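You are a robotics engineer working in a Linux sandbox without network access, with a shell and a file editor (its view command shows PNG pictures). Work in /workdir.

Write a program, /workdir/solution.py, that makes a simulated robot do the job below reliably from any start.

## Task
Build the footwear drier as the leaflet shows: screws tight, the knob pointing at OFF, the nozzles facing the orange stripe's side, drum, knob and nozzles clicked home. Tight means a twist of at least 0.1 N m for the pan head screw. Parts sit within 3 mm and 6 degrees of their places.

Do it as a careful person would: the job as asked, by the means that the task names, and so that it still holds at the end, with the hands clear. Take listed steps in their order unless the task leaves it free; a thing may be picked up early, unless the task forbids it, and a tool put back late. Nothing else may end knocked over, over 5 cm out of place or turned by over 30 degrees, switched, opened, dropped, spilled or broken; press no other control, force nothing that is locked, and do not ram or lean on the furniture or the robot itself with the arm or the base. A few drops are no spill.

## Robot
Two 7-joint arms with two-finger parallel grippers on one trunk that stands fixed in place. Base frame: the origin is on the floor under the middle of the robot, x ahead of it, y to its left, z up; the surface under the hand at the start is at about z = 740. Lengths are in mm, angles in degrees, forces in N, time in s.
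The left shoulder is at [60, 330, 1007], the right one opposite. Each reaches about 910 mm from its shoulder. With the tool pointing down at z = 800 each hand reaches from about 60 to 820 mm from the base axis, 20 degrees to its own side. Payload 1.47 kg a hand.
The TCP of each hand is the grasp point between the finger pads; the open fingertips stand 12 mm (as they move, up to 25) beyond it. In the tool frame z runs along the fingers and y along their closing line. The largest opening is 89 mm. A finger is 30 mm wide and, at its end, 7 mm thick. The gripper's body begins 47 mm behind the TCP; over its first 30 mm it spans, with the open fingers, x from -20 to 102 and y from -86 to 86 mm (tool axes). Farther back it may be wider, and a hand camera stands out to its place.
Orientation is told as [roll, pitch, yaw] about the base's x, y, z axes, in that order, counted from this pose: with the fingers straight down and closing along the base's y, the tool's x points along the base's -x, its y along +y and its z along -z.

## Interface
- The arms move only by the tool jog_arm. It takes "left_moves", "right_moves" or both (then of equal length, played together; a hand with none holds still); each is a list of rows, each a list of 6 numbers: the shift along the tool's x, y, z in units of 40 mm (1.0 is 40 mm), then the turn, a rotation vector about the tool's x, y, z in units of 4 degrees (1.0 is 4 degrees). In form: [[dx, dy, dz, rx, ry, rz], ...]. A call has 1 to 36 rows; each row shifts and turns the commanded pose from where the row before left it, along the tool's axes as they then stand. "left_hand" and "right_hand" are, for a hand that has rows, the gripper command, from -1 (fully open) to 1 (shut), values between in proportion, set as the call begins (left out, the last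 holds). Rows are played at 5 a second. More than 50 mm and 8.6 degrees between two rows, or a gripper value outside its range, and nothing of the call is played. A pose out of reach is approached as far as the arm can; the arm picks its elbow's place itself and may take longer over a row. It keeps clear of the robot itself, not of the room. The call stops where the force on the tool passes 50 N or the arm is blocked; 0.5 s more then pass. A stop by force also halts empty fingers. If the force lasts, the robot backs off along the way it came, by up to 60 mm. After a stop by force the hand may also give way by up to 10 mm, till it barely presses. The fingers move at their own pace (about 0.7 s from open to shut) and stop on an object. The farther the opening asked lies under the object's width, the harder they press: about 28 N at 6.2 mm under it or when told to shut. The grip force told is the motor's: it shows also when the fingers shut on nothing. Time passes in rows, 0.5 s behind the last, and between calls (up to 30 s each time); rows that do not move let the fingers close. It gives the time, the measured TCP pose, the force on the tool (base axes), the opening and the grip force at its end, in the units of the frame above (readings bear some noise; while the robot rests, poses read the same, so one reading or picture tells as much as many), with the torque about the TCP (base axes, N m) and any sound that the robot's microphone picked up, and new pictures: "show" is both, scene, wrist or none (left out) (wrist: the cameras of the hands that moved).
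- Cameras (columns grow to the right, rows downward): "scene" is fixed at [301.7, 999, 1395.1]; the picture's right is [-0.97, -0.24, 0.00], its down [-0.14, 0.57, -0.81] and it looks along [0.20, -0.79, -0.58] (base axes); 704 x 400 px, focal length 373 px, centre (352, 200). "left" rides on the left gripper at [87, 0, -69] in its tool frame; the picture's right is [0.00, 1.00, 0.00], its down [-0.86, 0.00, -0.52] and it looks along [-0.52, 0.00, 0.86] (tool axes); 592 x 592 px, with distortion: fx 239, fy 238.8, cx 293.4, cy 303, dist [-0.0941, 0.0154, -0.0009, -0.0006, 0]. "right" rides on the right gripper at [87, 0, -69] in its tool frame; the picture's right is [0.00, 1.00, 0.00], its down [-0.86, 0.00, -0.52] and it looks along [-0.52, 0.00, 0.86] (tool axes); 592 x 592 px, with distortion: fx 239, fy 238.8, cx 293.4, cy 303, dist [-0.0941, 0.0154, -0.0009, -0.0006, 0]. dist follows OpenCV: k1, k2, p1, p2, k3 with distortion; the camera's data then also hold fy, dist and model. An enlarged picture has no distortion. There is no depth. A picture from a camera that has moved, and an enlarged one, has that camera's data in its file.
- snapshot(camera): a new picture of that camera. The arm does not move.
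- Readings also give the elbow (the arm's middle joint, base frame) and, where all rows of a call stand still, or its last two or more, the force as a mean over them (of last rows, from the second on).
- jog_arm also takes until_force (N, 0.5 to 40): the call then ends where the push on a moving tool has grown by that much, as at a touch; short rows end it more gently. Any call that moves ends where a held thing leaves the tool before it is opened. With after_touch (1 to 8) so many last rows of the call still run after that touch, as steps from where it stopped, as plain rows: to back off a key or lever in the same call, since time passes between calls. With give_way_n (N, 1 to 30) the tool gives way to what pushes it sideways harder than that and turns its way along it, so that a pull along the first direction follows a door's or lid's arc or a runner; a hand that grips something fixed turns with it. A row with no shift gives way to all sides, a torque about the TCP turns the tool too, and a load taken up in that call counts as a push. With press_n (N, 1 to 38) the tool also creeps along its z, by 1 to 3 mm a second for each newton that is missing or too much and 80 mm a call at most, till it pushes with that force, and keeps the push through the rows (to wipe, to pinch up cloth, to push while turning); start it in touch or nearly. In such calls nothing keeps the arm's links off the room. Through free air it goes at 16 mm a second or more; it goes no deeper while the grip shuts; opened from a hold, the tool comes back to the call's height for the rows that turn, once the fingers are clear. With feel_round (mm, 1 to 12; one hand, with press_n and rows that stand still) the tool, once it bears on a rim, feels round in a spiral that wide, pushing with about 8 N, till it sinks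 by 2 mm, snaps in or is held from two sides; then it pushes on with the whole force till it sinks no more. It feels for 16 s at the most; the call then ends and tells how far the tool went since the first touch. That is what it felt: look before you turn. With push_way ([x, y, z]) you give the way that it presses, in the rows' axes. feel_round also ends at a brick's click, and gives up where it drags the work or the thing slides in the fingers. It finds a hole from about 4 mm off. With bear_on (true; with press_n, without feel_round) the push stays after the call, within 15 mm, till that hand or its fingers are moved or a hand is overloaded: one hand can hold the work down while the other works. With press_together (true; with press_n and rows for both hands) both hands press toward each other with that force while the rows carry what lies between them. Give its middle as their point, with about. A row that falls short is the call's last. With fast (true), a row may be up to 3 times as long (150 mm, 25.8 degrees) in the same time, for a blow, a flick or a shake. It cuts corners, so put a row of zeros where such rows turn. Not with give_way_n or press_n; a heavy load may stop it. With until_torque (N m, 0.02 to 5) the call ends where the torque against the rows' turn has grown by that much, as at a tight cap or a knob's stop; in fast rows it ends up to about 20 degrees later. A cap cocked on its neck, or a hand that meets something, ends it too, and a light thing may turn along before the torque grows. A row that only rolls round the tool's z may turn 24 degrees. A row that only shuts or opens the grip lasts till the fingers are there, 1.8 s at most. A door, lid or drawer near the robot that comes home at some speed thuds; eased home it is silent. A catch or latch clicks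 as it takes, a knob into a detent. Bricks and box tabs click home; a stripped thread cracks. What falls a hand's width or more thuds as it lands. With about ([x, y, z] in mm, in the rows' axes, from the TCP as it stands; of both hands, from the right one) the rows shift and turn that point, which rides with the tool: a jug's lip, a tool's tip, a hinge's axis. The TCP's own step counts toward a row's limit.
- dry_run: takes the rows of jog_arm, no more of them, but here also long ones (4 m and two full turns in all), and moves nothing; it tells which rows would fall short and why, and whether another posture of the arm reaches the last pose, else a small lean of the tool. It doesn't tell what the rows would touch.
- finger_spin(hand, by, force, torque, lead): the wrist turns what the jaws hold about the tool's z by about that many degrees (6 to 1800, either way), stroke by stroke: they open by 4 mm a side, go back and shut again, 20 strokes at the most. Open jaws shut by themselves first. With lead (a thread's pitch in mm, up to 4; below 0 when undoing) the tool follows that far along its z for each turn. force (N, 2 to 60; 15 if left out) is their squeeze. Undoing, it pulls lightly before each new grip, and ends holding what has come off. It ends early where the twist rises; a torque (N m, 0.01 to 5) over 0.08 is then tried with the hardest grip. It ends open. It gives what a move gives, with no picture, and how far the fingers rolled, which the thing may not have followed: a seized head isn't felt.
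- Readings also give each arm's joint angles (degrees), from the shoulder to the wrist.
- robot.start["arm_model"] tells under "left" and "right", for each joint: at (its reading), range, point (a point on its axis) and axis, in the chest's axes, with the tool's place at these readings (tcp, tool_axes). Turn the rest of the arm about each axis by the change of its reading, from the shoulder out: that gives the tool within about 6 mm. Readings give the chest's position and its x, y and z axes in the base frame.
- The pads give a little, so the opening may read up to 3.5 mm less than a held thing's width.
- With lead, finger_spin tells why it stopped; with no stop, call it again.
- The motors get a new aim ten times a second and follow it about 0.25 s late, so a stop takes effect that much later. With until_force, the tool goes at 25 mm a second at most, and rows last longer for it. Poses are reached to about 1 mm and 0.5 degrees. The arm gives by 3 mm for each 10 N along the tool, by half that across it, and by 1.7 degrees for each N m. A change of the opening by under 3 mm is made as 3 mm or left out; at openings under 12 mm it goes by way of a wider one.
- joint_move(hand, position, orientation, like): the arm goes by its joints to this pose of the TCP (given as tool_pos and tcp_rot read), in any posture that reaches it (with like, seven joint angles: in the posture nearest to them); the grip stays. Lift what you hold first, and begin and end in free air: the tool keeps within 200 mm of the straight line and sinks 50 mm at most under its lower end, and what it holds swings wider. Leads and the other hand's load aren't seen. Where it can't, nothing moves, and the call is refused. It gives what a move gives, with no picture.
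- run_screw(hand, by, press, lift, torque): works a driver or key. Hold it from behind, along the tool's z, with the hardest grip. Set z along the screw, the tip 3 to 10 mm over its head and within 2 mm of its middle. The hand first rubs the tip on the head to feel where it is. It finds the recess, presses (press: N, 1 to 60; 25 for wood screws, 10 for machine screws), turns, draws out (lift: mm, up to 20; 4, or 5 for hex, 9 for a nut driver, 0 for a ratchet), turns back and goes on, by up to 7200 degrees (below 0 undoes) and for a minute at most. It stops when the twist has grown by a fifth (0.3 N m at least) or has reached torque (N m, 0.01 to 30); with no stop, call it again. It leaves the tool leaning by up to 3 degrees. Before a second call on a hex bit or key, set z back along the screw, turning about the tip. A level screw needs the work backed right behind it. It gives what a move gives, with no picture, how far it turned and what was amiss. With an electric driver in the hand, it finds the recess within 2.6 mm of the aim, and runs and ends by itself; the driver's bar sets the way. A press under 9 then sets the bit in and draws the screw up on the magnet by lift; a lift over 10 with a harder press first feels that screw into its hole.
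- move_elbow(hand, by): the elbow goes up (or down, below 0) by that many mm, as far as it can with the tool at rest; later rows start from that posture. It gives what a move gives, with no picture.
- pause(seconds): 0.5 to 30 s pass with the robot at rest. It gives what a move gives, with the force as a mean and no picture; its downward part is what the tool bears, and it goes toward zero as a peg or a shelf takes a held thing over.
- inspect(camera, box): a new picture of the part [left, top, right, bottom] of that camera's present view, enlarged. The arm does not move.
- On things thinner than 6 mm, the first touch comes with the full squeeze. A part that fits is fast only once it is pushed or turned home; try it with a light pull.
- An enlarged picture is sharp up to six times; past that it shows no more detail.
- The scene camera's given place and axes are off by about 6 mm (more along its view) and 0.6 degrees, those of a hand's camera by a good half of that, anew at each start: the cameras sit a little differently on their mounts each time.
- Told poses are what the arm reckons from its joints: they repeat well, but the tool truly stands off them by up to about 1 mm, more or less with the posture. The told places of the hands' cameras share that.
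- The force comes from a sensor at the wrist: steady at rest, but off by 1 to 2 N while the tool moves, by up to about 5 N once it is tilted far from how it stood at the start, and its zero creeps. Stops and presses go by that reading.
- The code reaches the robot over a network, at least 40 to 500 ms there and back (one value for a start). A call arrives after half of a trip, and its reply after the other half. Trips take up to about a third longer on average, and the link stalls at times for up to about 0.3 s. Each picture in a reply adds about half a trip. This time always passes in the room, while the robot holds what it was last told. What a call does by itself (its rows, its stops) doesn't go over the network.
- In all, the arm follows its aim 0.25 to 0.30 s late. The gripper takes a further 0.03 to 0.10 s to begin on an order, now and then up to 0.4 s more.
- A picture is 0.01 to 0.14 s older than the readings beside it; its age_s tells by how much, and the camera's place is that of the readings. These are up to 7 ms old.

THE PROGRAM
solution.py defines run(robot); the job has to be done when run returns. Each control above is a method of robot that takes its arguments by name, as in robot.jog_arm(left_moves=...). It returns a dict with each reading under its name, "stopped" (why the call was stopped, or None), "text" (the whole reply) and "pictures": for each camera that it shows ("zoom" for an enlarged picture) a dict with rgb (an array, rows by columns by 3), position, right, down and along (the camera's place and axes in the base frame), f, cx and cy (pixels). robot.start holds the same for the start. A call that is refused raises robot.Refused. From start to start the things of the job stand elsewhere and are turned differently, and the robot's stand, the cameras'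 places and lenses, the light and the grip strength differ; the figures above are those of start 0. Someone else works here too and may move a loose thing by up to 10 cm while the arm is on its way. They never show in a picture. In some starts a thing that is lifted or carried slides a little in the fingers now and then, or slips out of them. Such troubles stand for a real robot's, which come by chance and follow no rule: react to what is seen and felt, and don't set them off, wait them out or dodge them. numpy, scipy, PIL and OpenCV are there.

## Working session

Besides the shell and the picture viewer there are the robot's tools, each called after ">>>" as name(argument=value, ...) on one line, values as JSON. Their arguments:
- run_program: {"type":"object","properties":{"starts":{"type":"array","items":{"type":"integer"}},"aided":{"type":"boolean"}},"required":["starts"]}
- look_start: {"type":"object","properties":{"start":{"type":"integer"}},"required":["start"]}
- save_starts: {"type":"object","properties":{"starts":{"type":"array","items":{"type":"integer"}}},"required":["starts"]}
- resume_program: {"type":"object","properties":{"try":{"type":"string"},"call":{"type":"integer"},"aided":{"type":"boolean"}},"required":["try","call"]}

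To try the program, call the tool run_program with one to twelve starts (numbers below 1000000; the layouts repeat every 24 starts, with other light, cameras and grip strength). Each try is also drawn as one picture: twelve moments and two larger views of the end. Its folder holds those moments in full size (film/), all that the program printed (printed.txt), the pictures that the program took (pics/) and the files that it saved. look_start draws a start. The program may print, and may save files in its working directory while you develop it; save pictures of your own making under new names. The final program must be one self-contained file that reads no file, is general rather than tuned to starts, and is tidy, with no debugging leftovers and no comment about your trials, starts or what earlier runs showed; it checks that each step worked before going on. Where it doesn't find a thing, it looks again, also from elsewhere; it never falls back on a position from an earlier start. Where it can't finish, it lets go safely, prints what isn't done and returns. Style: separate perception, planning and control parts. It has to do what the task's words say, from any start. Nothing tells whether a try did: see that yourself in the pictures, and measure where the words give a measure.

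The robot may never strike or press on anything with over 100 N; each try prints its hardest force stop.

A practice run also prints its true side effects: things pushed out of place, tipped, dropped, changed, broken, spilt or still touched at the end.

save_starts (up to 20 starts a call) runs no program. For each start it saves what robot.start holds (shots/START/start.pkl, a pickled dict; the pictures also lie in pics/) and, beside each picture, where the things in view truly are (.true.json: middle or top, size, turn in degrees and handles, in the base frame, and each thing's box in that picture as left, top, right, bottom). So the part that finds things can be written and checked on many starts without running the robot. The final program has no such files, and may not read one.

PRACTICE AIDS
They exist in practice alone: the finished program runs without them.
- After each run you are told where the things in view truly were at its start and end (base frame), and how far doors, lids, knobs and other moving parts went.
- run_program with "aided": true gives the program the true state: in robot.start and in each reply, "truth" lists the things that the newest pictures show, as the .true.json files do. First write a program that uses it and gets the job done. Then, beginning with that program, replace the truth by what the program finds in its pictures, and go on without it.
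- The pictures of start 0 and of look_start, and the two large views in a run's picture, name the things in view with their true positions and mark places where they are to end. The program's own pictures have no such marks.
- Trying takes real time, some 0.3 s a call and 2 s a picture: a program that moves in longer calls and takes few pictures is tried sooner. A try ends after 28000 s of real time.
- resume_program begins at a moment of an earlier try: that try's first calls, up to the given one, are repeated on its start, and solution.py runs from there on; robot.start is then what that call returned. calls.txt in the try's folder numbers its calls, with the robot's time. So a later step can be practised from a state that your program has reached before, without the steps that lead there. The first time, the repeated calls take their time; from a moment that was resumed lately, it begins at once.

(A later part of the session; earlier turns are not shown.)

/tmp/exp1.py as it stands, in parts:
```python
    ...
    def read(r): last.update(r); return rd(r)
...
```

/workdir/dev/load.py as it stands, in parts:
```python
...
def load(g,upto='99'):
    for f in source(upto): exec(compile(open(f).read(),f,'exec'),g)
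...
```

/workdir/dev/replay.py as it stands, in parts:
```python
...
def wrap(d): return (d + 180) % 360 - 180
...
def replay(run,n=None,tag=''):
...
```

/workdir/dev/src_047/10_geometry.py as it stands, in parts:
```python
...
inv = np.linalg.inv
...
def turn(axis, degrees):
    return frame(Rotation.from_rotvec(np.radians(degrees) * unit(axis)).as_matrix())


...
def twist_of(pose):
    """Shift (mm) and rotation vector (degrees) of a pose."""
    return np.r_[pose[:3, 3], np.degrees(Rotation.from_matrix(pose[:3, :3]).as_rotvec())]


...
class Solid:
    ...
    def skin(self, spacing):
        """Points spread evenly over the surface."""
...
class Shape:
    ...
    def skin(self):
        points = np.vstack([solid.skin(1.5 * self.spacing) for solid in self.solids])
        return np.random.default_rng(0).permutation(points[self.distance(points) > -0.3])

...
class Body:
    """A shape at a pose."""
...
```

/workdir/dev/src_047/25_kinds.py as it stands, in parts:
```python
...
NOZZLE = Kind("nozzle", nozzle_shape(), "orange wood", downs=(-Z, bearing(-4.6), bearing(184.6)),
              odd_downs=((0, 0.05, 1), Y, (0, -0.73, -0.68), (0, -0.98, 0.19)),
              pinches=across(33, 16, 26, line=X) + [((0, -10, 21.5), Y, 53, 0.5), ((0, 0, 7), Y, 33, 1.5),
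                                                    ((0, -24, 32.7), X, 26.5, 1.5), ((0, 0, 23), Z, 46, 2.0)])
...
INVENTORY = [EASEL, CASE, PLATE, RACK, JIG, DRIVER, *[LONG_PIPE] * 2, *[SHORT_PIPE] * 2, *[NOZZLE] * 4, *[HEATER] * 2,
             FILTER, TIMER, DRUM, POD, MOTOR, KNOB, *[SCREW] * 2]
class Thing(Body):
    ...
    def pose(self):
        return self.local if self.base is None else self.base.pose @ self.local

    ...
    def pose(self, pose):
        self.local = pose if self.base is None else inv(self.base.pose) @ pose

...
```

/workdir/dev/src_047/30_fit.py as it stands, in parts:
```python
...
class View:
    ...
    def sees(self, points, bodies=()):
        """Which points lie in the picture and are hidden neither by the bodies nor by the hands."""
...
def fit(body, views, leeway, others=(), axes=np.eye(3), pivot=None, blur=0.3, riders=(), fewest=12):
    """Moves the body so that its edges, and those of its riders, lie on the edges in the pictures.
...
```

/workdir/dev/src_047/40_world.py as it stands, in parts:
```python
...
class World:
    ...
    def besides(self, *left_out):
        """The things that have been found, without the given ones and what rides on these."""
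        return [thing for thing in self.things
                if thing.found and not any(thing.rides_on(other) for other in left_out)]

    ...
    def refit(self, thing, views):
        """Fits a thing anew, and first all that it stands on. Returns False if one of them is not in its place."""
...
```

View /tmp/v.png

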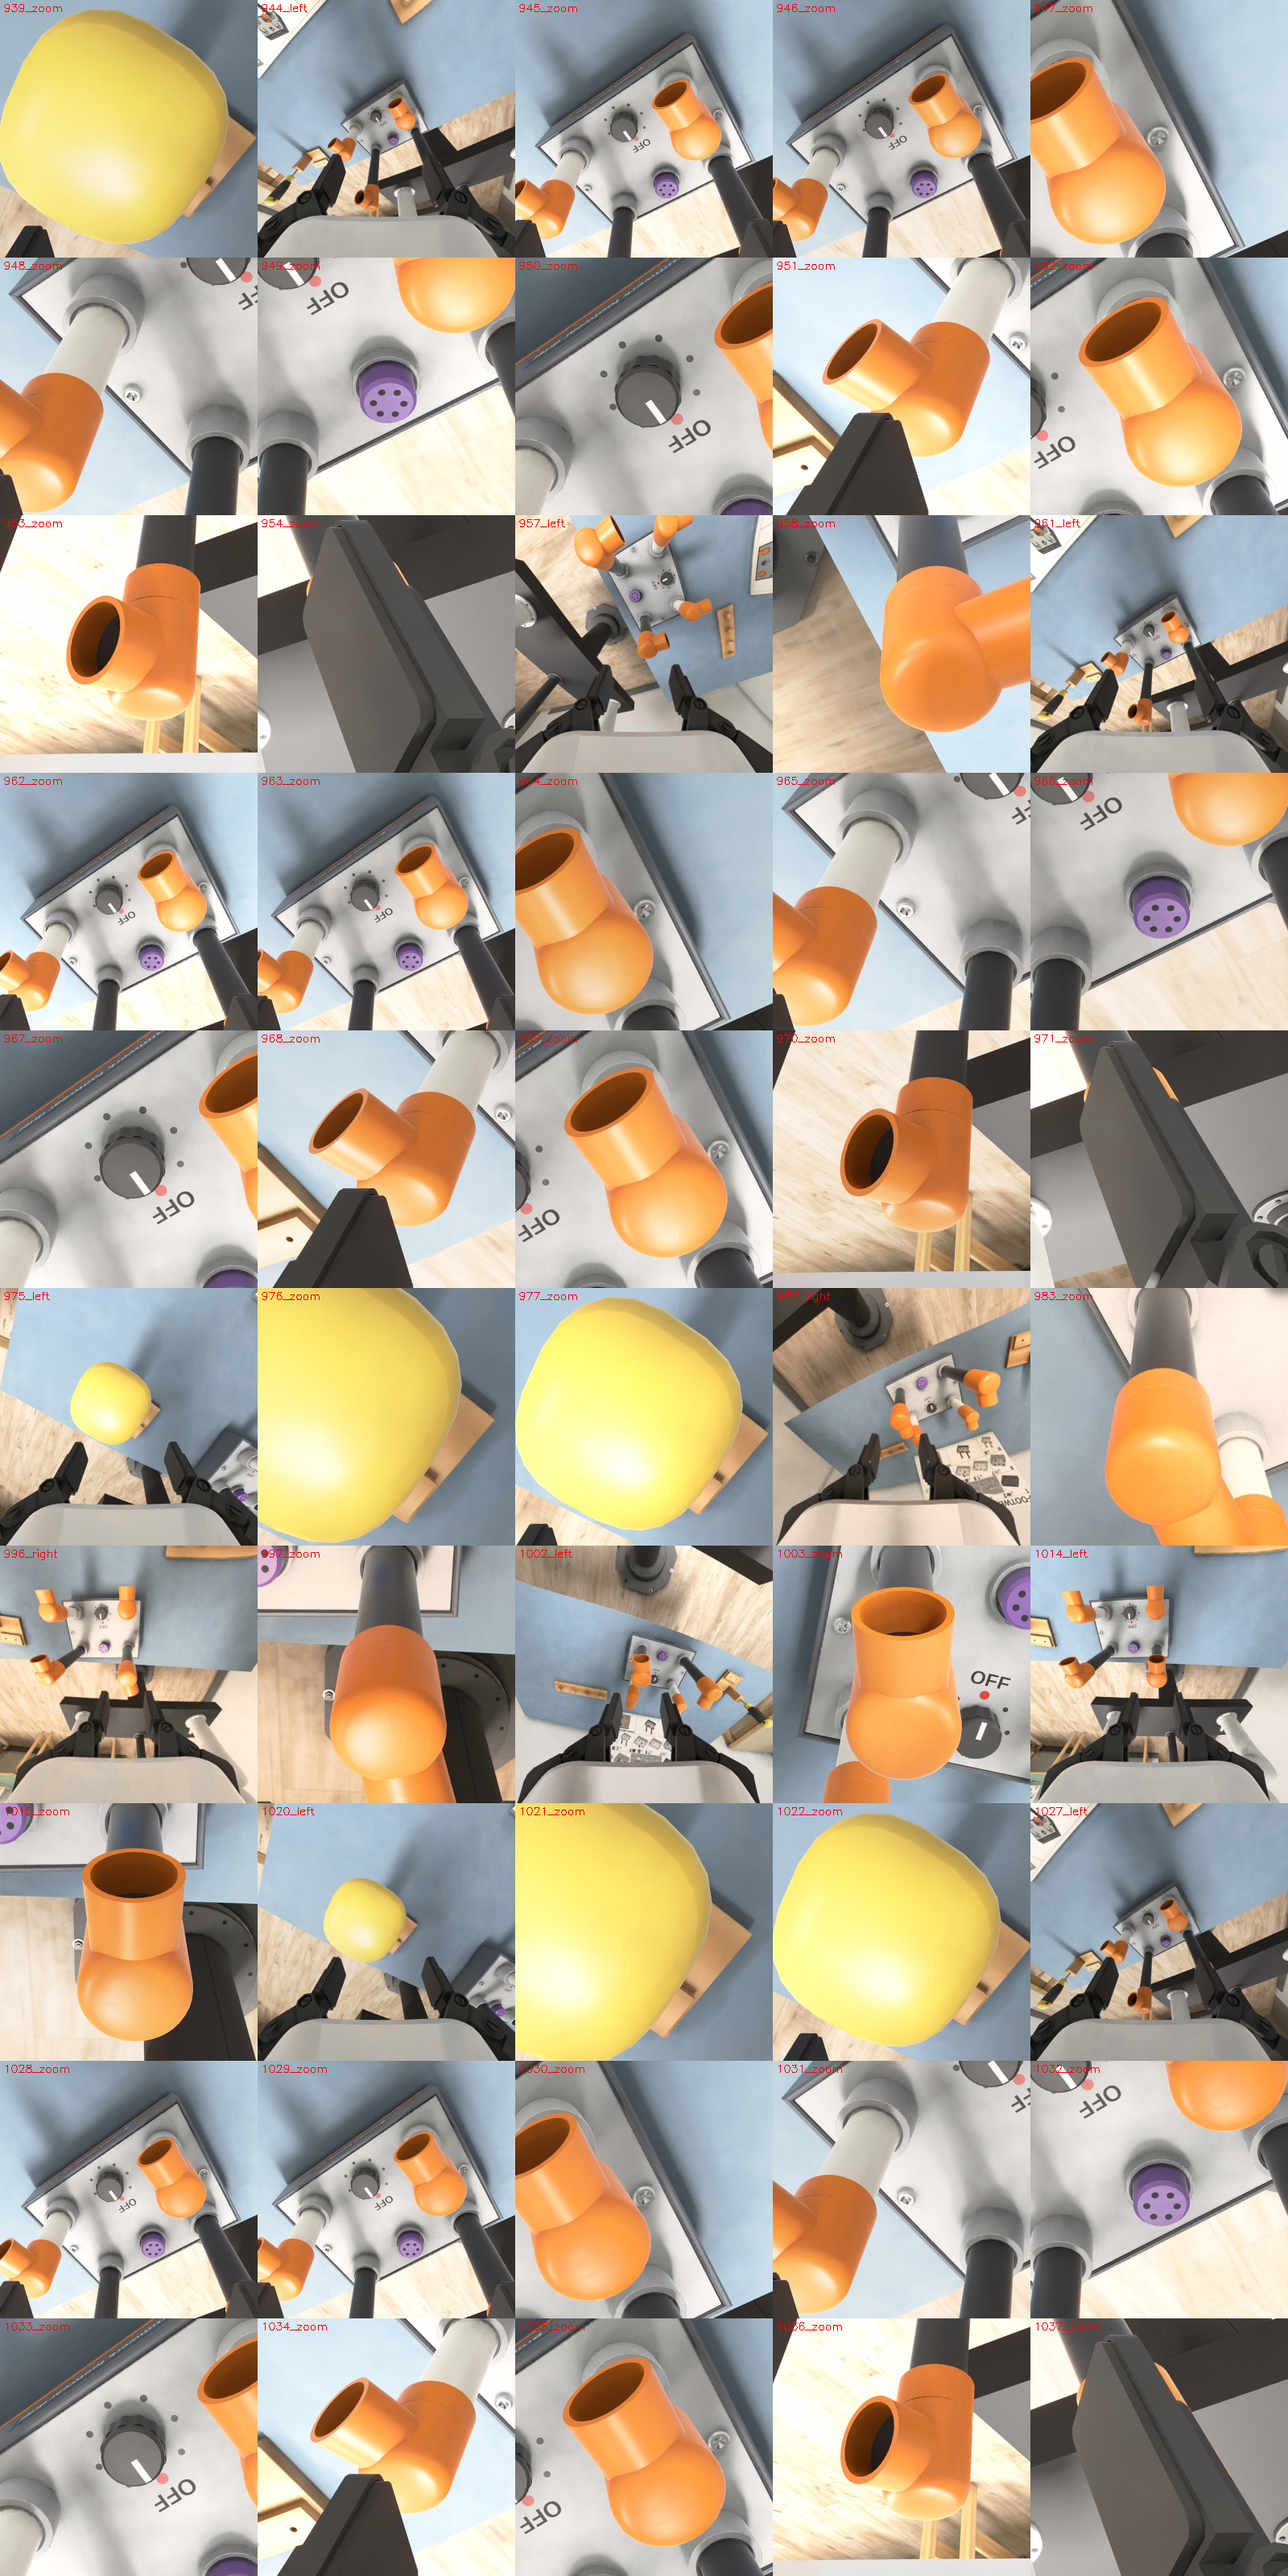

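```bash
cd /workdir; cat dev/src/30_fit.py; grep -n "class View" -A75 dev/src/*.py | cut -d- -f3- | head -120
```

```text
# ======================================================================================================
# PERCEPTION
# ======================================================================================================

class View:
    """A picture with its camera's pose, and the bodies (the hand) that screen parts of it.

    A whole picture gets a colour label for each pixel; an enlarged one has a subject, the point that it is to show.
    """

    def __init__(self, picture, pose, screens=(), subject=None):
        self.rgb = np.ascontiguousarray(picture["rgb"], np.uint8)
        self.pose, self.screens, self.subject = pose, list(screens), subject
        self.focal = float(picture["f"]), float(picture.get("fy", picture["f"]))
        self.middle = float(picture["cx"]), float(picture["cy"])
        self.lens = [float(term) for term in picture.get("dist", ())]
        self.size = self.rgb.shape[1::-1]
        self.labels = None

    @property
    def eye(self):
        return self.pose[:3, 3]

    @property
    def scale(self):
        """The pixels to a mm at the subject."""
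        return self.focal[0] / norm(self.subject - self.eye)

    def depth(self, points):
        return (points - self.eye) @ self.pose[:3, 2]

    def _image_of(self, points, precision):
        """Columns, rows and depths of points."""
        back = inv(self.pose).astype(precision)
        x, y, depth = back[:3, :3] @ points.reshape(-1, 3).astype(precision, copy=False).T + back[:3, 3:]
        scale = 1 / np.maximum(depth, 1e-3)
        x, y = np.clip(x * scale, -4, 4), np.clip(y * scale, -4, 4)
        if any(self.lens):
            k1, k2, p1, p2, k3 = self.lens
            r2 = x * x + y * y
            radial = 1 + r2 * (k1 + r2 * (k2 + r2 * k3)) + 2 * p2 * x + 2 * p1 * y
            x, y = x * radial + p2 * r2, y * radial + p1 * r2
        return x * self.focal[0] + self.middle[0], y * self.focal[1] + self.middle[1], depth

    def _within(self, columns, rows, depths, border):
        return ((columns > border) & (columns < self.size[0] - 1 - border) & (depths > 20)
                & (rows > border) & (rows < self.size[1] - 1 - border))

    def project(self, points):
        return np.stack(self._image_of(points, float)[:2], -1).reshape(points.shape[:-1] + (2,))

    def frames(self, points, border=3):
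        return self._within(*self._image_of(points, np.float32), border).reshape(points.shape[:-1])

    def _values(self, image, columns, rows, depths):
        inside = self._within(columns, rows, depths, 0)
        index = ((rows + 0.5).astype(np.int32) * self.size[0] + (columns + 0.5).astype(np.int32)) * inside
        values = image.reshape((-1,) + image.shape[2:])[index]
        values[~inside] = 0
        return values

    def sample(self, image, points):
        """The image's values where the points show; zero outside the picture."""
        return self._values(image, *self._image_of(points, np.float32)).reshape(points.shape[:-1] + image.shape[2:])

    def sample_along(self, field, points, ends):
        """The same for a complex image, each value turned back by twice the angle of the line from its point to its end."""
        start, end = self._image_of(points, np.float32), self._image_of(ends, np.float32)
        across, down = end[0] - start[0], end[1] - start[1]
        values = self._values(field, *start) * (across - 1j * down) ** 2 / (across * across + down * down + 1e-6)
        return values.reshape(points.shape[:-1])

    def sees(self, points, bodies=()):
        """Which points lie in the picture and are hidden neither by the bodies nor by the hands."""
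        seen = self.frames(points)
        for body in (*self.screens, *bodies):
            if seen.any():
                seen[seen] = ~body.hides(self.eye, points[seen])
        return seen


class EdgeProbe:
    """The picture's contrast across each visible edge point of a body, within reach (mm) of that point."""

    SAMPLES = 20
    MOST_POINTS = 900

    def __init__(self, body, view, others, reach):
        points, directions = body.shape.outline(carry(inv(body.pose), view.eye))
        seen = np.flatnonzero(view.frames(carry(body.pose, points)))
        seen = seen[::1 + len(seen) // (2 * self.MOST_POINTS)]
        seen = seen[view.sees(carry(body.pose, points[seen]), [body, *others])]
        world, ways = carry(body.pose, points[seen]), directions[seen] @ body.pose[:3, :3].T
        scale = view.focal[0] / np.maximum(view.depth(world), 1)
        along = view.project(world + 0.1 * ways) - view.project(world)
        usable = norm(along, axis=1) > 0.03 * scale
        self.view, self.points, self.scale = view, points[seen][usable], scale[usable]
        self.pixels, along = view.project(world[usable]), unit(along[usable])
        self.across = along[:, ::-1] * (1, -1)
        self.step = np.maximum(0.7, reach * self.scale / self.SAMPLES)
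        self.contrast = self._contrast(along) if len(self.points) else np.zeros((0, 2 * self.SAMPLES + 1))
        c = self.contrast
        self.peaks = np.zeros_like(c)
        self.peaks[:, 1:-1] = ((c[:, 1:-1] > c[:, :-2]) & (c[:, 1:-1] >= c[:, 2:])) * c[:, 1:-1] ** 2 / (
            c[:, 1:-1] ** 2 + 6.0 ** 2)
        ticks = np.arange(-self.SAMPLES, self.SAMPLES + 1.0) + np.zeros_like(c)
        ticks[:, 1:-1] += np.clip((c[:, :-2] - c[:, 2:]) / np.minimum(
            2 * (c[:, :-2] - 2 * c[:, 1:-1] + c[:, 2:]), -1e-6), -0.5, 0.5)
        self.places = ticks * (self.step / self.scale)[:, None]

    def _contrast(self, along):
        ticks = np.arange(-self.SAMPLES - 1, self.SAMPLES + 2)
        line = self.pixels[:, None] + (self.step[:, None] * ticks)[..., None] * self.across[:, None]
        low, high = np.maximum(line.min((0, 1)) - 5, 0).astype(int), (line.max((0, 1)) + 6).astype(int)
        image = self.view.rgb[low[1]:high[1], low[0]:high[0]].astype(np.float32)
        image = cv2.GaussianBlur(image, (0, 0), max(0.6, 0.5 * np.median(self.step)))
        colours = 0
        for side in (-1.5, 0, 1.5):
            at = (line + side * along[:, None] - low).astype(np.float32)
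            colours = colours + cv2.remap(image, at[..., 0], at[..., 1], cv2.INTER_LINEAR,
                                          borderMode=cv2.BORDER_REPLICATE) / 3
        return norm(colours[:, 2:] - colours[:, :-2], axis=2) / np.sqrt(np.maximum(self.step, 1))[:, None]

    def offsets(self, pose):
        """How far (mm) each point has moved across its edge when the body stands at this pose."""
        moved = self.view.project(carry(pose, self.points)) - self.pixels
        return (moved * self.across).sum(1) / self.scale

    def slopes(self, pose, pivot):
        """The change of the offsets with a twist of the body about the pivot."""
        world = carry(pose, self.points)
        here = self.view.project(world)
        slope = np.stack([((self.view.project(world + 0.1 * axis) - here) * self.across).sum(1)
                          for axis in np.eye(3)], 1) * 10 / self.scale[:, None]
        return np.c_[slope, np.radians(np.cross(world - pivot, slope))]

    def match(self, pose, width):
        """For each point the distance to the likeliest edge, and the trust in that edge."""
        misses = self.places - self.offsets(pose)[:, None]
        width = np.maximum(width, 0.9 / self.scale)[:, None]
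        trust = self.peaks * np.exp(-0.5 * (misses / width) ** 2)
        best = np.arange(len(trust)), trust.argmax(1)
        return misses[best], trust[best]

    def scores(self, offsets, width):
        """For rows of offsets: how well the moved points lie on edges, summed over the points."""
        spread = np.maximum(width * self.scale / self.step, 1.0)[:, None]
        near = self.peaks.copy()
        for ticks in range(1, 7):
            fade = np.exp(-0.5 * (ticks / spread) ** 2)
            near[:, ticks:] = np.maximum(near[:, ticks:], self.peaks[:, :-ticks] * fade)
            near[:, :-ticks] = np.maximum(near[:, :-ticks], self.peaks[:, ticks:] * fade)
        ticks = np.clip(np.rint(offsets * self.scale / self.step) + self.SAMPLES, 0, 2 * self.SAMPLES).astype(int)
        return near[np.arange(len(near)), ticks].sum(1)


GUESSES = np.vstack([np.zeros(6), np.random.default_rng(0).normal(size=(1500, 6))])


def probe_all(body, riders, pose, views, others, reach):
    """Probes of a body at a new pose, and of the riders that go along with it; their points count in its frame."""
    parts, probes = [Body(part.shape, pose @ inv(body.pose) @ part.pose) for part in (body, *riders)], []
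    for part, view in itertools.product(parts, views):
        probe = EdgeProbe(part, view, [other for other in (*parts, *others) if other is not part], reach)
        if len(probe.points):
            probe.points = carry(inv(pose) @ part.pose, probe.points)
            probes.append(probe)
    return probes


def fit(body, views, leeway, others=(), axes=np.eye(3), pivot=None, blur=0.3, riders=(), fewest=12):
    """Moves the body so that its edges, and those of its riders, lie on the edges in the pictures.

    The leeway tells how far it may be off in shift and turn, along the given axes through the pivot; the blur,
    how truly the shape is drawn (mm). Returns the new pose and its support: the share of the edge points that
    the pictures bear out, or zero if too few are in view.
    """
    pivot = body.centre if pivot is None else pivot
    leeway = np.asarray(leeway, float)
    basis = np.kron(np.eye(2), axes) * leeway
    stray = max(*leeway[:3], np.radians(leeway[3:].max()) * body.shape.radius)
    state, pose = np.zeros(6), body.pose
    for reach, widths in ((max(2.5 * stray, 2.0), np.geomspace(max(stray / 3, 0.6), 0.6, 3)), (2.0, (0.5, 0.4, 0.3))):
        probes = probe_all(body, riders, pose, views, others, reach)
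        count = sum(len(probe.points) for probe in probes)
        if count < fewest:
            return body.pose, 0.0
        slopes = [probe.slopes(pose, pivot + basis[:3] @ state) @ basis for probe in probes]
        if pose is body.pose:
            scores = sum(probe.scores(GUESSES @ slope.T, widths[0]) for probe, slope in zip(probes, slopes))
            state = GUESSES[np.argmax(scores / count - 0.004 * (GUESSES ** 2).sum(1))].copy()
        slopes = np.vstack(slopes)
        for width in np.repeat(widths, 3):
            pose = about(pivot, pose_of(basis @ state)) @ body.pose
            misses, trust = np.hstack([probe.match(pose, width) for probe in probes])
            weighted = slopes.T * trust * min(1.0, 25 / count) / blur ** 2
            state += np.linalg.solve(weighted @ slopes + np.eye(6), weighted @ misses - state)
        pose = about(pivot, pose_of(basis @ state)) @ body.pose
    return pose, float(np.hstack([probe.match(pose, body.shape.tolerance)[1] for probe in probes]).mean())


def fit_mount(views, mount, opening):
    """Corrects a camera's place on the hand, and its views, by where they show the wide open fingers."""
    in_hand = [copy.copy(view) for view in views]
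    for view in in_hand:
        view.pose, view.screens = mount, []
    outline, starts = finger_outline(opening), box((-7, 0, 7), (-5, 0, 5), (-12, -6, 0, 6, 12))
    fingers = max((fit(Body(outline, shift(*start)), in_hand, (3, 3, 3, 0.01, 0.01, 0.01), blur=0.15) for start in starts),
                  key=lambda result: result[1])[0]
    for view in views:
        view.pose = view.pose @ inv(mount) @ inv(fingers) @ mount
    return inv(fingers) @ mount


def fit_tilt(bodies, views, pivot):
    """The turn of a camera, about a point in its own frame, that makes its views of standing bodies agree."""
    leeway = np.r_[np.tile((6, 6, 1.0, 1e-3, 1e-3, 2), len(bodies)), 0.4, 0.4, 0.4]
    state, cameras = np.zeros(len(leeway)), [view.pose for view in views]
    poses = [body.pose for body in bodies]
    for reach, widths in ((6.0, (2.5, 1.5, 1.0)), (3.0, (1.0, 0.7, 0.5))):
        probes = [(index, EdgeProbe(Body(body.shape, poses[index]), view, (), reach))
                  for index, body in enumerate(bodies) for view in views]
        slopes = np.vstack([np.c_[np.kron(np.eye(len(bodies))[index], probe.slopes(poses[index], bodies[index].centre)),
                                  -probe.slopes(poses[index], carry(probe.view.pose, pivot))[:, 3:]
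                                  @ probe.view.pose[:3, :3]] for index, probe in probes]) * leeway
        for width in np.repeat(widths, 3):
            misses, trust = np.hstack([probe.match(poses[index], width) for index, probe in probes])
            weighted = slopes.T * trust * 200 / max(len(trust), 200) / 0.4 ** 2
            state += np.linalg.solve(weighted @ slopes + np.eye(len(state)), weighted @ misses - state)
            twists = (state * leeway)[:-3].reshape(-1, 6)
            poses = [about(body.centre, pose_of(twist)) @ body.pose for body, twist in zip(bodies, twists)]
            tilt = about(pivot, pose_of(np.r_[0, 0, 0, (state * leeway)[-3:]]))
            for view, camera in zip(views, cameras):
                view.pose = camera @ tilt
    return tilt
dev/src/30_fit.py:5:class View:
    """A picture with its camera's pose, and the bodies (the hand) that screen parts of it.

    A whole picture gets a colour label for each pixel; an enlarged one has a subject, the point that it is to show.
    """

    def __init__(self, picture, pose, screens=(), subject=None):
        self.rgb = np.ascontiguousarray(picture["rgb"], np.uint8)
        self.pose, self.screens, self.subject = pose, list(screens), subject
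        self.focal = float(picture["f"]), float(picture.get("fy", picture["f"]))
        self.middle = float(picture["cx"]), float(picture["cy"])
        self.lens = [float(term) for term in picture.get("dist", ())]
        self.size = self.rgb.shape[1::-1]
        self.labels = None

    @property
    def eye(self):
        return self.pose[:3, 3]

    @property
    def scale(self):
        """The pixels to a mm at the subject."""
        return self.focal[0] / norm(self.subject - self.eye)

    def depth(self, points):
        return (points - self.eye) @ self.pose[:3, 2]

    def _image_of(self, points, precision):
        """Columns, rows and depths of points."""
        back = inv(self.pose).astype(precision)
        x, y, depth = back[:3, :3] @ points.reshape(-1, 3).astype(precision, copy=False).T + back[:3, 3:]
        scale = 1 / np.maximum(depth, 1e-3)
        x, y = np.clip(x * scale, -4, 4), np.clip(y * scale, -4, 4)
        if any(self.lens):
            k1, k2, p1, p2, k3 = self.lens
            r2 = x * x + y * y
            radial = 1 + r2 * (k1 + r2 * (k2 + r2 * k3)) + 2 * p2 * x + 2 * p1 * y
            x, y = x * radial + p2 * r2, y * radial + p1 * r2
        return x * self.focal[0] + self.middle[0], y * self.focal[1] + self.middle[1], depth

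    def _within(self, columns, rows, depths, border):
        return ((columns > border) & (columns < self.size[0] - 1 - border) & (depths > 20)
                & (rows > border) & (rows < self.size[1] - 1 - border))

    def project(self, points):
        return np.stack(self._image_of(points, float)[:2], -1).reshape(points.shape[:-1] + (2,))

    def frames(self, points, border=3):
        return self._within(*self._image_of(points, np.float32), border).reshape(points.shape[:-1])

    def _values(self, image, columns, rows, depths):
        inside = self._within(columns, rows, depths, 0)
        index = ((rows + 0.5).astype(np.int32) * self.size[0] + (columns + 0.5).astype(np.int32)) * inside
        values = image.reshape((-1,) + image.shape[2:])[index]
        values[~inside] = 0
        return values

    def sample(self, image, points):
        """The image's values where the points show; zero outside the picture."""
        return self._values(image, *self._image_of(points, np.float32)).reshape(points.shape[:-1] + image.shape[2:])

    def sample_along(self, field, points, ends):
        """The same for a complex image, each value turned back by twice the angle of the line from its point to its end."""
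        start, end = self._image_of(points, np.float32), self._image_of(ends, np.float32)
        across, down = end[0] - start[0], end[1] - start[1]
        values = self._values(field, *start) * (across - 1j * down) ** 2 / (across * across + down * down + 1e-6)
        return values.reshape(points.shape[:-1])

    def sees(self, points, bodies=()):
        """Which points lie in the picture and are hidden neither by the bodies nor by the hands."""
        seen = self.frames(points)
        for body in (*self.screens, *bodies):
            if seen.any():
                seen[seen] = ~body.hides(self.eye, points[seen])
        return seen
```

```bash
cd /workdir; ls -d runs/*/d | tr '\n' ' '; echo; ls runs/*/d/*measure* | wc -l; nproc; cat dev/load.py dev/pics.py
```

```text
runs/028_start0/d runs/028_start2/d runs/031_start1/d runs/031_start11/d runs/031_start2/d runs/031_start3/d runs/031_start4/d runs/031_start5/d runs/031_start6/d runs/031_start7/d runs/031_start8/d runs/031_start9/d runs/032_start0/d runs/032_start10/d runs/032_start12/d runs/032_start13/d runs/032_start14/d runs/032_start15/d runs/032_start16/d runs/032_start17/d runs/032_start18/d runs/032_start19/d runs/034_start0/d runs/034_start12/d runs/034_start14/d runs/034_start15/d runs/034_start16/d runs/034_start17/d runs/034_start18/d runs/034_start19/d runs/034_start20/d runs/034_start21/d runs/035_start0/d runs/035_start1/d runs/035_start11/d runs/035_start16/d runs/035_start17/d runs/035_start2/d runs/035_start22/d runs/035_start23/d runs/035_start6/d runs/035_start7/d runs/035_start8/d runs/043_start18/d runs/044_start18/d runs/045_start17/d 
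1642
2
import os
os.environ['OPENBLAS_NUM_THREADS']='1'
import glob,pickle,sys,time
def source(upto='99'):
    return [f for f in sorted(glob.glob('/workdir/dev/src/*.py')) if os.path.basename(f)[:2]<=upto]
def load(g,upto='99'):
    for f in source(upto): exec(compile(open(f).read(),f,'exec'),g)
def survey(n):
    import cv2
    d=pickle.load(open(f'/workdir/data/survey{n}.pkl','rb'))
    for v in d['views']+d['fingers']: v['rgb']=cv2.imdecode(v['rgb'],1)
    T={}
    for t in d['truth']: T[(t['name'],round(t['centre'][0]/8),round(t['centre'][1]/8))]=t
    d['truth']=list(T.values())
    return d
def r1(x,n=1):
    import numpy as np
    return np.round(np.asarray(x,float),n).tolist()
def overlay(view,bodies,colour=(255,0,0),scale=1,img=None,others=()):
    import cv2,numpy as np
    if img is None: img=cv2.resize(view.rgb,None,fx=scale,fy=scale,interpolation=cv2.INTER_CUBIC)
    for b in bodies:
        e=np.linalg.inv(b.pose)@np.r_[view.eye,1]
        p,_=b.shape.outline(e[:3]); w=p@b.pose[:3,:3].T+b.pose[:3,3]
        w=w[view.sees(w,[b,*others])]
        for u,v in (view.project(w)+.5)*scale-.5: cv2.circle(img,(int(round(u*4)),int(round(v*4))),3,colour,-1,cv2.LINE_AA,2)
    return img
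def save(ims,cols,name='/tmp/v.png'):
    import numpy as np
    from PIL import Image
    ims=list(ims)
    while len(ims)%cols: ims.append(np.zeros_like(ims[0]))
    Image.fromarray(np.vstack([np.hstack(ims[i:i+cols]) for i in range(0,len(ims),cols)])).save(name)
"""exec(open('/workdir/dev/pics.py').read()); H,views,mounts0=survey_of('039_start200'): the first survey, redone from a run's saved pictures"""
exec(open('/workdir/dev/replay.py').read())
import json
num=lambda f:int(os.path.basename(f).split('_')[0])
def picture(f):
    d=json.load(open(f[:-4]+'.json')); d['rgb']=cv2.imread(f)[...,::-1]
    l,_,r=np.linalg.svd(np.c_[d['right'],d['down'],d['along']]); return d,frame(l@r,d['position'])
def survey_of(run,opening=88.4):
    start=pickle.load(open('/workdir/shots/%d/start.pkl'%(int(run.split('start')[1])),'rb'))
    class R: pass
    R.start=start; J=Job(R); H=J.hands; m0={a.side:a.mount.copy() for a in H.arms}
    fs=[f for f in sorted(glob.glob('/workdir/runs/%s/pics/*.png'%run),key=num) if num(f)>0]
    by={a:[] for a in H.arms}; last=None
    for f in fs:
        side=f.split('_')[-1][:-4]
        if side=='zoom' or (last=='right' and side=='left'): break
        d,cam=picture(f); a=H.arms[side=='right']; a.opening=opening; tool=cam@inv(a.mount); last=side
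        if abs(tool[2,3]-TABLE-320)>4: break
        by[a].append(View(d,cam,[Body(hand_shape(88),tool)]))
    H.survey=lambda *a: by; H.by=by
    return J,m0
def view_of(J,m0,f,side=None,opening=88,subject=None):
    H=J.hands; d,cam=picture(f); a=H.arms[(side or f.split('_')[-1][:-4])=='right']; tool=cam@inv(m0[a.side])
    v=View(d,tool@a.mount,[Body(hand_shape(opening),tool)],subject)
    if subject is None: label_colours(v,a.table_hue); H.world.blank_room(v)
    return v
```

```bash
cd /workdir; cat > /tmp/noz.py <<'E'
exec(open('/workdir/dev/replay.py').read())
part=int(sys.argv[1])
fs=sorted(glob.glob('/workdir/runs/03[245]_*/d/*_measure.pkl'))
out=open('/tmp/noz%d.txt'%part,'w',buffering=1)
for f in fs[part::2]:
    d=pickle.load(open(f,'rb'))
    if INVENTORY[d['index']] is not NOZZLE: continue
    try: W,t,views,truth,arms=replay(f)
    except Exception as e: print(f,e); continue
    if not W.refit(t.base,views): continue
    others=W.besides(t); skin=t.skin()[:100]
    share=max(v.sees(skin,others).mean() for v in views)
    t0=time.time()
    fits=[fit(Body(t.shape,t.pose@turn(Z,y)),views,(0.5,0.5,2.5,1.5,1.5,3),others,pivot=t.pose[:3,3]) for y in range(0,360,8)]
    dy=np.array([wrap(twist_of(inv(t.pose)@p)[5]) for p,_ in fits]); s=np.array([x for _,x in fits])
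    far=np.abs(dy)>12
    print(f.split('runs/')[1],'share %.2f s0 %.2f dy0 %.1f near %.2f far %.2f at %.0f'%(share,s[0],dy[0],s[~far].max(),s[far].max(),dy[far][s[far].argmax()]),'nv',len(views),'%.1fs'%(time.time()-t0),file=out)
E
(timeout 540 python3 /tmp/noz.py 0 & timeout 540 python3 /tmp/noz.py 1; wait); cat /tmp/noz?.txt | wc -l; cat /tmp/noz?.txt | sort -k3 -n | head -40; echo; cat /tmp/noz?.txt | awk '{print $11-$5, $0}' | sort -rn | head -25
```

```text
143
032_start15/d/1522_measure.pkl share 0.03 s0 0.88 dy0 0.1 near 0.89 far 0.90 at 64 nv 2 0.7s
032_start15/d/1714_measure.pkl share 0.03 s0 0.88 dy0 0.0 near 0.88 far 0.88 at -56 nv 2 0.7s
034_start21/d/1016_measure.pkl share 0.34 s0 0.82 dy0 0.5 near 0.83 far 0.82 at -112 nv 2 0.9s
035_start2/d/1313_measure.pkl share 0.35 s0 0.76 dy0 0.2 near 0.76 far 0.77 at -144 nv 2 1.0s
034_start21/d/0792_measure.pkl share 0.36 s0 0.74 dy0 -0.5 near 0.74 far 0.74 at -56 nv 2 1.2s
032_start15/d/1180_measure.pkl share 0.37 s0 0.73 dy0 -0.4 near 0.73 far 0.77 at 32 nv 2 1.1s
035_start6/d/0896_measure.pkl share 0.58 s0 0.78 dy0 0.5 near 0.79 far 0.80 at -40 nv 2 1.1s
035_start2/d/1214_measure.pkl share 0.81 s0 0.65 dy0 -0.6 near 0.65 far 0.54 at 74 nv 2 1.4s
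032_start15/d/1320_measure.pkl share 0.88 s0 0.81 dy0 1.5 near 0.81 far 0.66 at 120 nv 1 0.6s
032_start15/d/1966_measure.pkl share 0.88 s0 0.79 dy0 0.1 near 0.79 far 0.63 at 104 nv 1 0.7s
034_start15/d/1852_measure.pkl share 0.91 s0 0.77 dy0 0.1 near 0.77 far 0.58 at 25 nv 2 1.4s
034_start19/d/1294_measure.pkl share 0.91 s0 0.74 dy0 0.5 near 0.75 far 0.68 at -136 nv 2 1.4s
035_start6/d/0858_measure.pkl share 0.91 s0 0.69 dy0 -1.3 near 0.69 far 0.47 at 25 nv 2 1.3s
032_start10/d/1185_measure.pkl share 0.92 s0 0.79 dy0 1.2 near 0.79 far 0.56 at -161 nv 2 1.3s
032_start13/d/1326_measure.pkl share 0.92 s0 0.72 dy0 -0.3 near 0.73 far 0.63 at -15 nv 2 1.4s
032_start13/d/1348_measure.pkl share 0.92 s0 0.78 dy0 0.3 near 0.78 far 0.52 at -176 nv 2 1.4s
034_start14/d/1359_measure.pkl share 0.92 s0 0.77 dy0 -0.3 near 0.77 far 0.64 at 13 nv 2 1.5s
034_start14/d/1391_measure.pkl share 0.92 s0 0.74 dy0 0.1 near 0.74 far 0.66 at 15 nv 2 1.4s
034_start14/d/1416_measure.pkl share 0.92 s0 0.83 dy0 0.9 near 0.83 far 0.70 at 166 nv 2 1.4s
034_start14/d/1496_measure.pkl share 0.92 s0 0.74 dy0 -1.3 near 0.74 far 0.62 at 18 nv 2 1.4s
034_start14/d/1515_measure.pkl share 0.92 s0 0.79 dy0 0.9 near 0.79 far 0.54 at -152 nv 2 1.4s
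034_start15/d/1787_measure.pkl share 0.92 s0 0.78 dy0 1.3 near 0.78 far 0.57 at 41 nv 2 1.4s
034_start15/d/1935_measure.pkl share 0.92 s0 0.76 dy0 1.0 near 0.76 far 0.57 at 41 nv 2 1.4s
034_start15/d/2038_measure.pkl share 0.92 s0 0.72 dy0 -0.6 near 0.72 far 0.62 at -43 nv 2 1.4s
034_start18/d/1034_measure.pkl share 0.92 s0 0.80 dy0 0.6 near 0.80 far 0.61 at -144 nv 2 1.4s
034_start19/d/1270_measure.pkl share 0.92 s0 0.71 dy0 -0.8 near 0.72 far 0.48 at 13 nv 2 1.3s
034_start21/d/0994_measure.pkl share 0.92 s0 0.74 dy0 -0.6 near 0.76 far 0.49 at 22 nv 2 1.4s
035_start1/d/0996_measure.pkl share 0.92 s0 0.79 dy0 0.2 near 0.79 far 0.58 at -146 nv 2 1.5s
035_start16/d/0941_measure.pkl share 0.92 s0 0.77 dy0 0.8 near 0.77 far 0.54 at -152 nv 2 1.4s
035_start17/d/1071_measure.pkl share 0.92 s0 0.78 dy0 0.7 near 0.78 far 0.55 at -165 nv 2 1.4s
035_start2/d/1109_measure.pkl share 0.92 s0 0.73 dy0 0.2 near 0.74 far 0.47 at 30 nv 2 1.4s
035_start2/d/1288_measure.pkl share 0.92 s0 0.76 dy0 -0.3 near 0.76 far 0.57 at 23 nv 2 1.4s
035_start22/d/1374_measure.pkl share 0.92 s0 0.74 dy0 -0.1 near 0.74 far 0.61 at -16 nv 2 1.5s
035_start22/d/1486_measure.pkl share 0.92 s0 0.79 dy0 0.0 near 0.79 far 0.57 at -148 nv 2 1.4s
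035_start23/d/0801_measure.pkl share 0.92 s0 0.78 dy0 -0.0 near 0.78 far 0.63 at -14 nv 2 1.4s
035_start23/d/0935_measure.pkl share 0.92 s0 0.78 dy0 0.4 near 0.79 far 0.59 at -137 nv 2 1.5s
035_start6/d/0802_measure.pkl share 0.92 s0 0.79 dy0 0.7 near 0.80 far 0.55 at 172 nv 2 1.3s
032_start10/d/1060_measure.pkl share 0.93 s0 0.76 dy0 0.3 near 0.76 far 0.65 at 13 nv 2 1.5s
032_start10/d/1165_measure.pkl share 0.93 s0 0.76 dy0 -0.6 near 0.76 far 0.66 at 16 nv 2 1.3s
032_start15/d/0955_measure.pkl share 0.93 s0 0.81 dy0 0.1 near 0.81 far 0.56 at -18 nv 2 1.4s

0.04 032_start15/d/1180_measure.pkl share 0.37 s0 0.73 dy0 -0.4 near 0.73 far 0.77 at 32 nv 2 1.1s
0.02 035_start6/d/0896_measure.pkl share 0.58 s0 0.78 dy0 0.5 near 0.79 far 0.80 at -40 nv 2 1.1s
0.02 032_start15/d/1522_measure.pkl share 0.03 s0 0.88 dy0 0.1 near 0.89 far 0.90 at 64 nv 2 0.7s
0.01 035_start2/d/1313_measure.pkl share 0.35 s0 0.76 dy0 0.2 near 0.76 far 0.77 at -144 nv 2 1.0s
0 034_start21/d/1016_measure.pkl share 0.34 s0 0.82 dy0 0.5 near 0.83 far 0.82 at -112 nv 2 0.9s
0 034_start21/d/0792_measure.pkl share 0.36 s0 0.74 dy0 -0.5 near 0.74 far 0.74 at -56 nv 2 1.2s
0 032_start15/d/1714_measure.pkl share 0.03 s0 0.88 dy0 0.0 near 0.88 far 0.88 at -56 nv 2 0.7s
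-0.06 034_start19/d/1294_measure.pkl share 0.91 s0 0.74 dy0 0.5 near 0.75 far 0.68 at -136 nv 2 1.4s
-0.08 034_start14/d/1391_measure.pkl share 0.92 s0 0.74 dy0 0.1 near 0.74 far 0.66 at 15 nv 2 1.4s
-0.09 035_start23/d/0911_measure.pkl share 0.94 s0 0.72 dy0 0.7 near 0.73 far 0.63 at 79 nv 2 1.4s
-0.09 035_start23/d/0853_measure.pkl share 0.94 s0 0.75 dy0 0.1 near 0.76 far 0.66 at 15 nv 2 1.4s
-0.09 035_start22/d/1468_measure.pkl share 0.94 s0 0.68 dy0 0.5 near 0.69 far 0.59 at 79 nv 2 1.4s
-0.09 035_start17/d/0971_measure.pkl share 0.95 s0 0.79 dy0 0.8 near 0.79 far 0.70 at -13 nv 2 1.4s
-0.09 035_start16/d/0921_measure.pkl share 0.94 s0 0.69 dy0 -0.4 near 0.70 far 0.60 at 81 nv 2 1.5s
-0.09 035_start16/d/0862_measure.pkl share 0.94 s0 0.68 dy0 0.0 near 0.68 far 0.59 at 12 nv 2 1.4s
-0.09 032_start13/d/1326_measure.pkl share 0.92 s0 0.72 dy0 -0.3 near 0.73 far 0.63 at -15 nv 2 1.4s
-0.1 035_start11/d/1147_measure.pkl share 0.94 s0 0.74 dy0 -0.1 near 0.74 far 0.64 at 73 nv 2 1.5s
-0.1 035_start1/d/0971_measure.pkl share 0.94 s0 0.75 dy0 -0.1 near 0.75 far 0.65 at 94 nv 2 1.4s
-0.1 035_start1/d/0785_measure.pkl share 0.94 s0 0.76 dy0 0.1 near 0.76 far 0.66 at -14 nv 2 1.5s
-0.1 034_start15/d/2038_measure.pkl share 0.92 s0 0.72 dy0 -0.6 near 0.72 far 0.62 at -43 nv 2 1.4s
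-0.1 034_start0/d/0767_measure.pkl share 0.94 s0 0.82 dy0 1.0 near 0.84 far 0.72 at 56 nv 2 1.5s
-0.1 032_start10/d/1165_measure.pkl share 0.93 s0 0.76 dy0 -0.6 near 0.76 far 0.66 at 16 nv 2 1.3s
-0.11 035_start2/d/1214_measure.pkl share 0.81 s0 0.65 dy0 -0.6 near 0.65 far 0.54 at 74 nv 2 1.4s
-0.11 035_start17/d/0861_measure.pkl share 0.94 s0 0.81 dy0 -0.1 near 0.81 far 0.70 at -24 nv 2 1.5s
-0.11 035_start16/d/0748_measure.pkl share 0.94 s0 0.71 dy0 0.9 near 0.71 far 0.60 at 13 nv 2 1.5s
```

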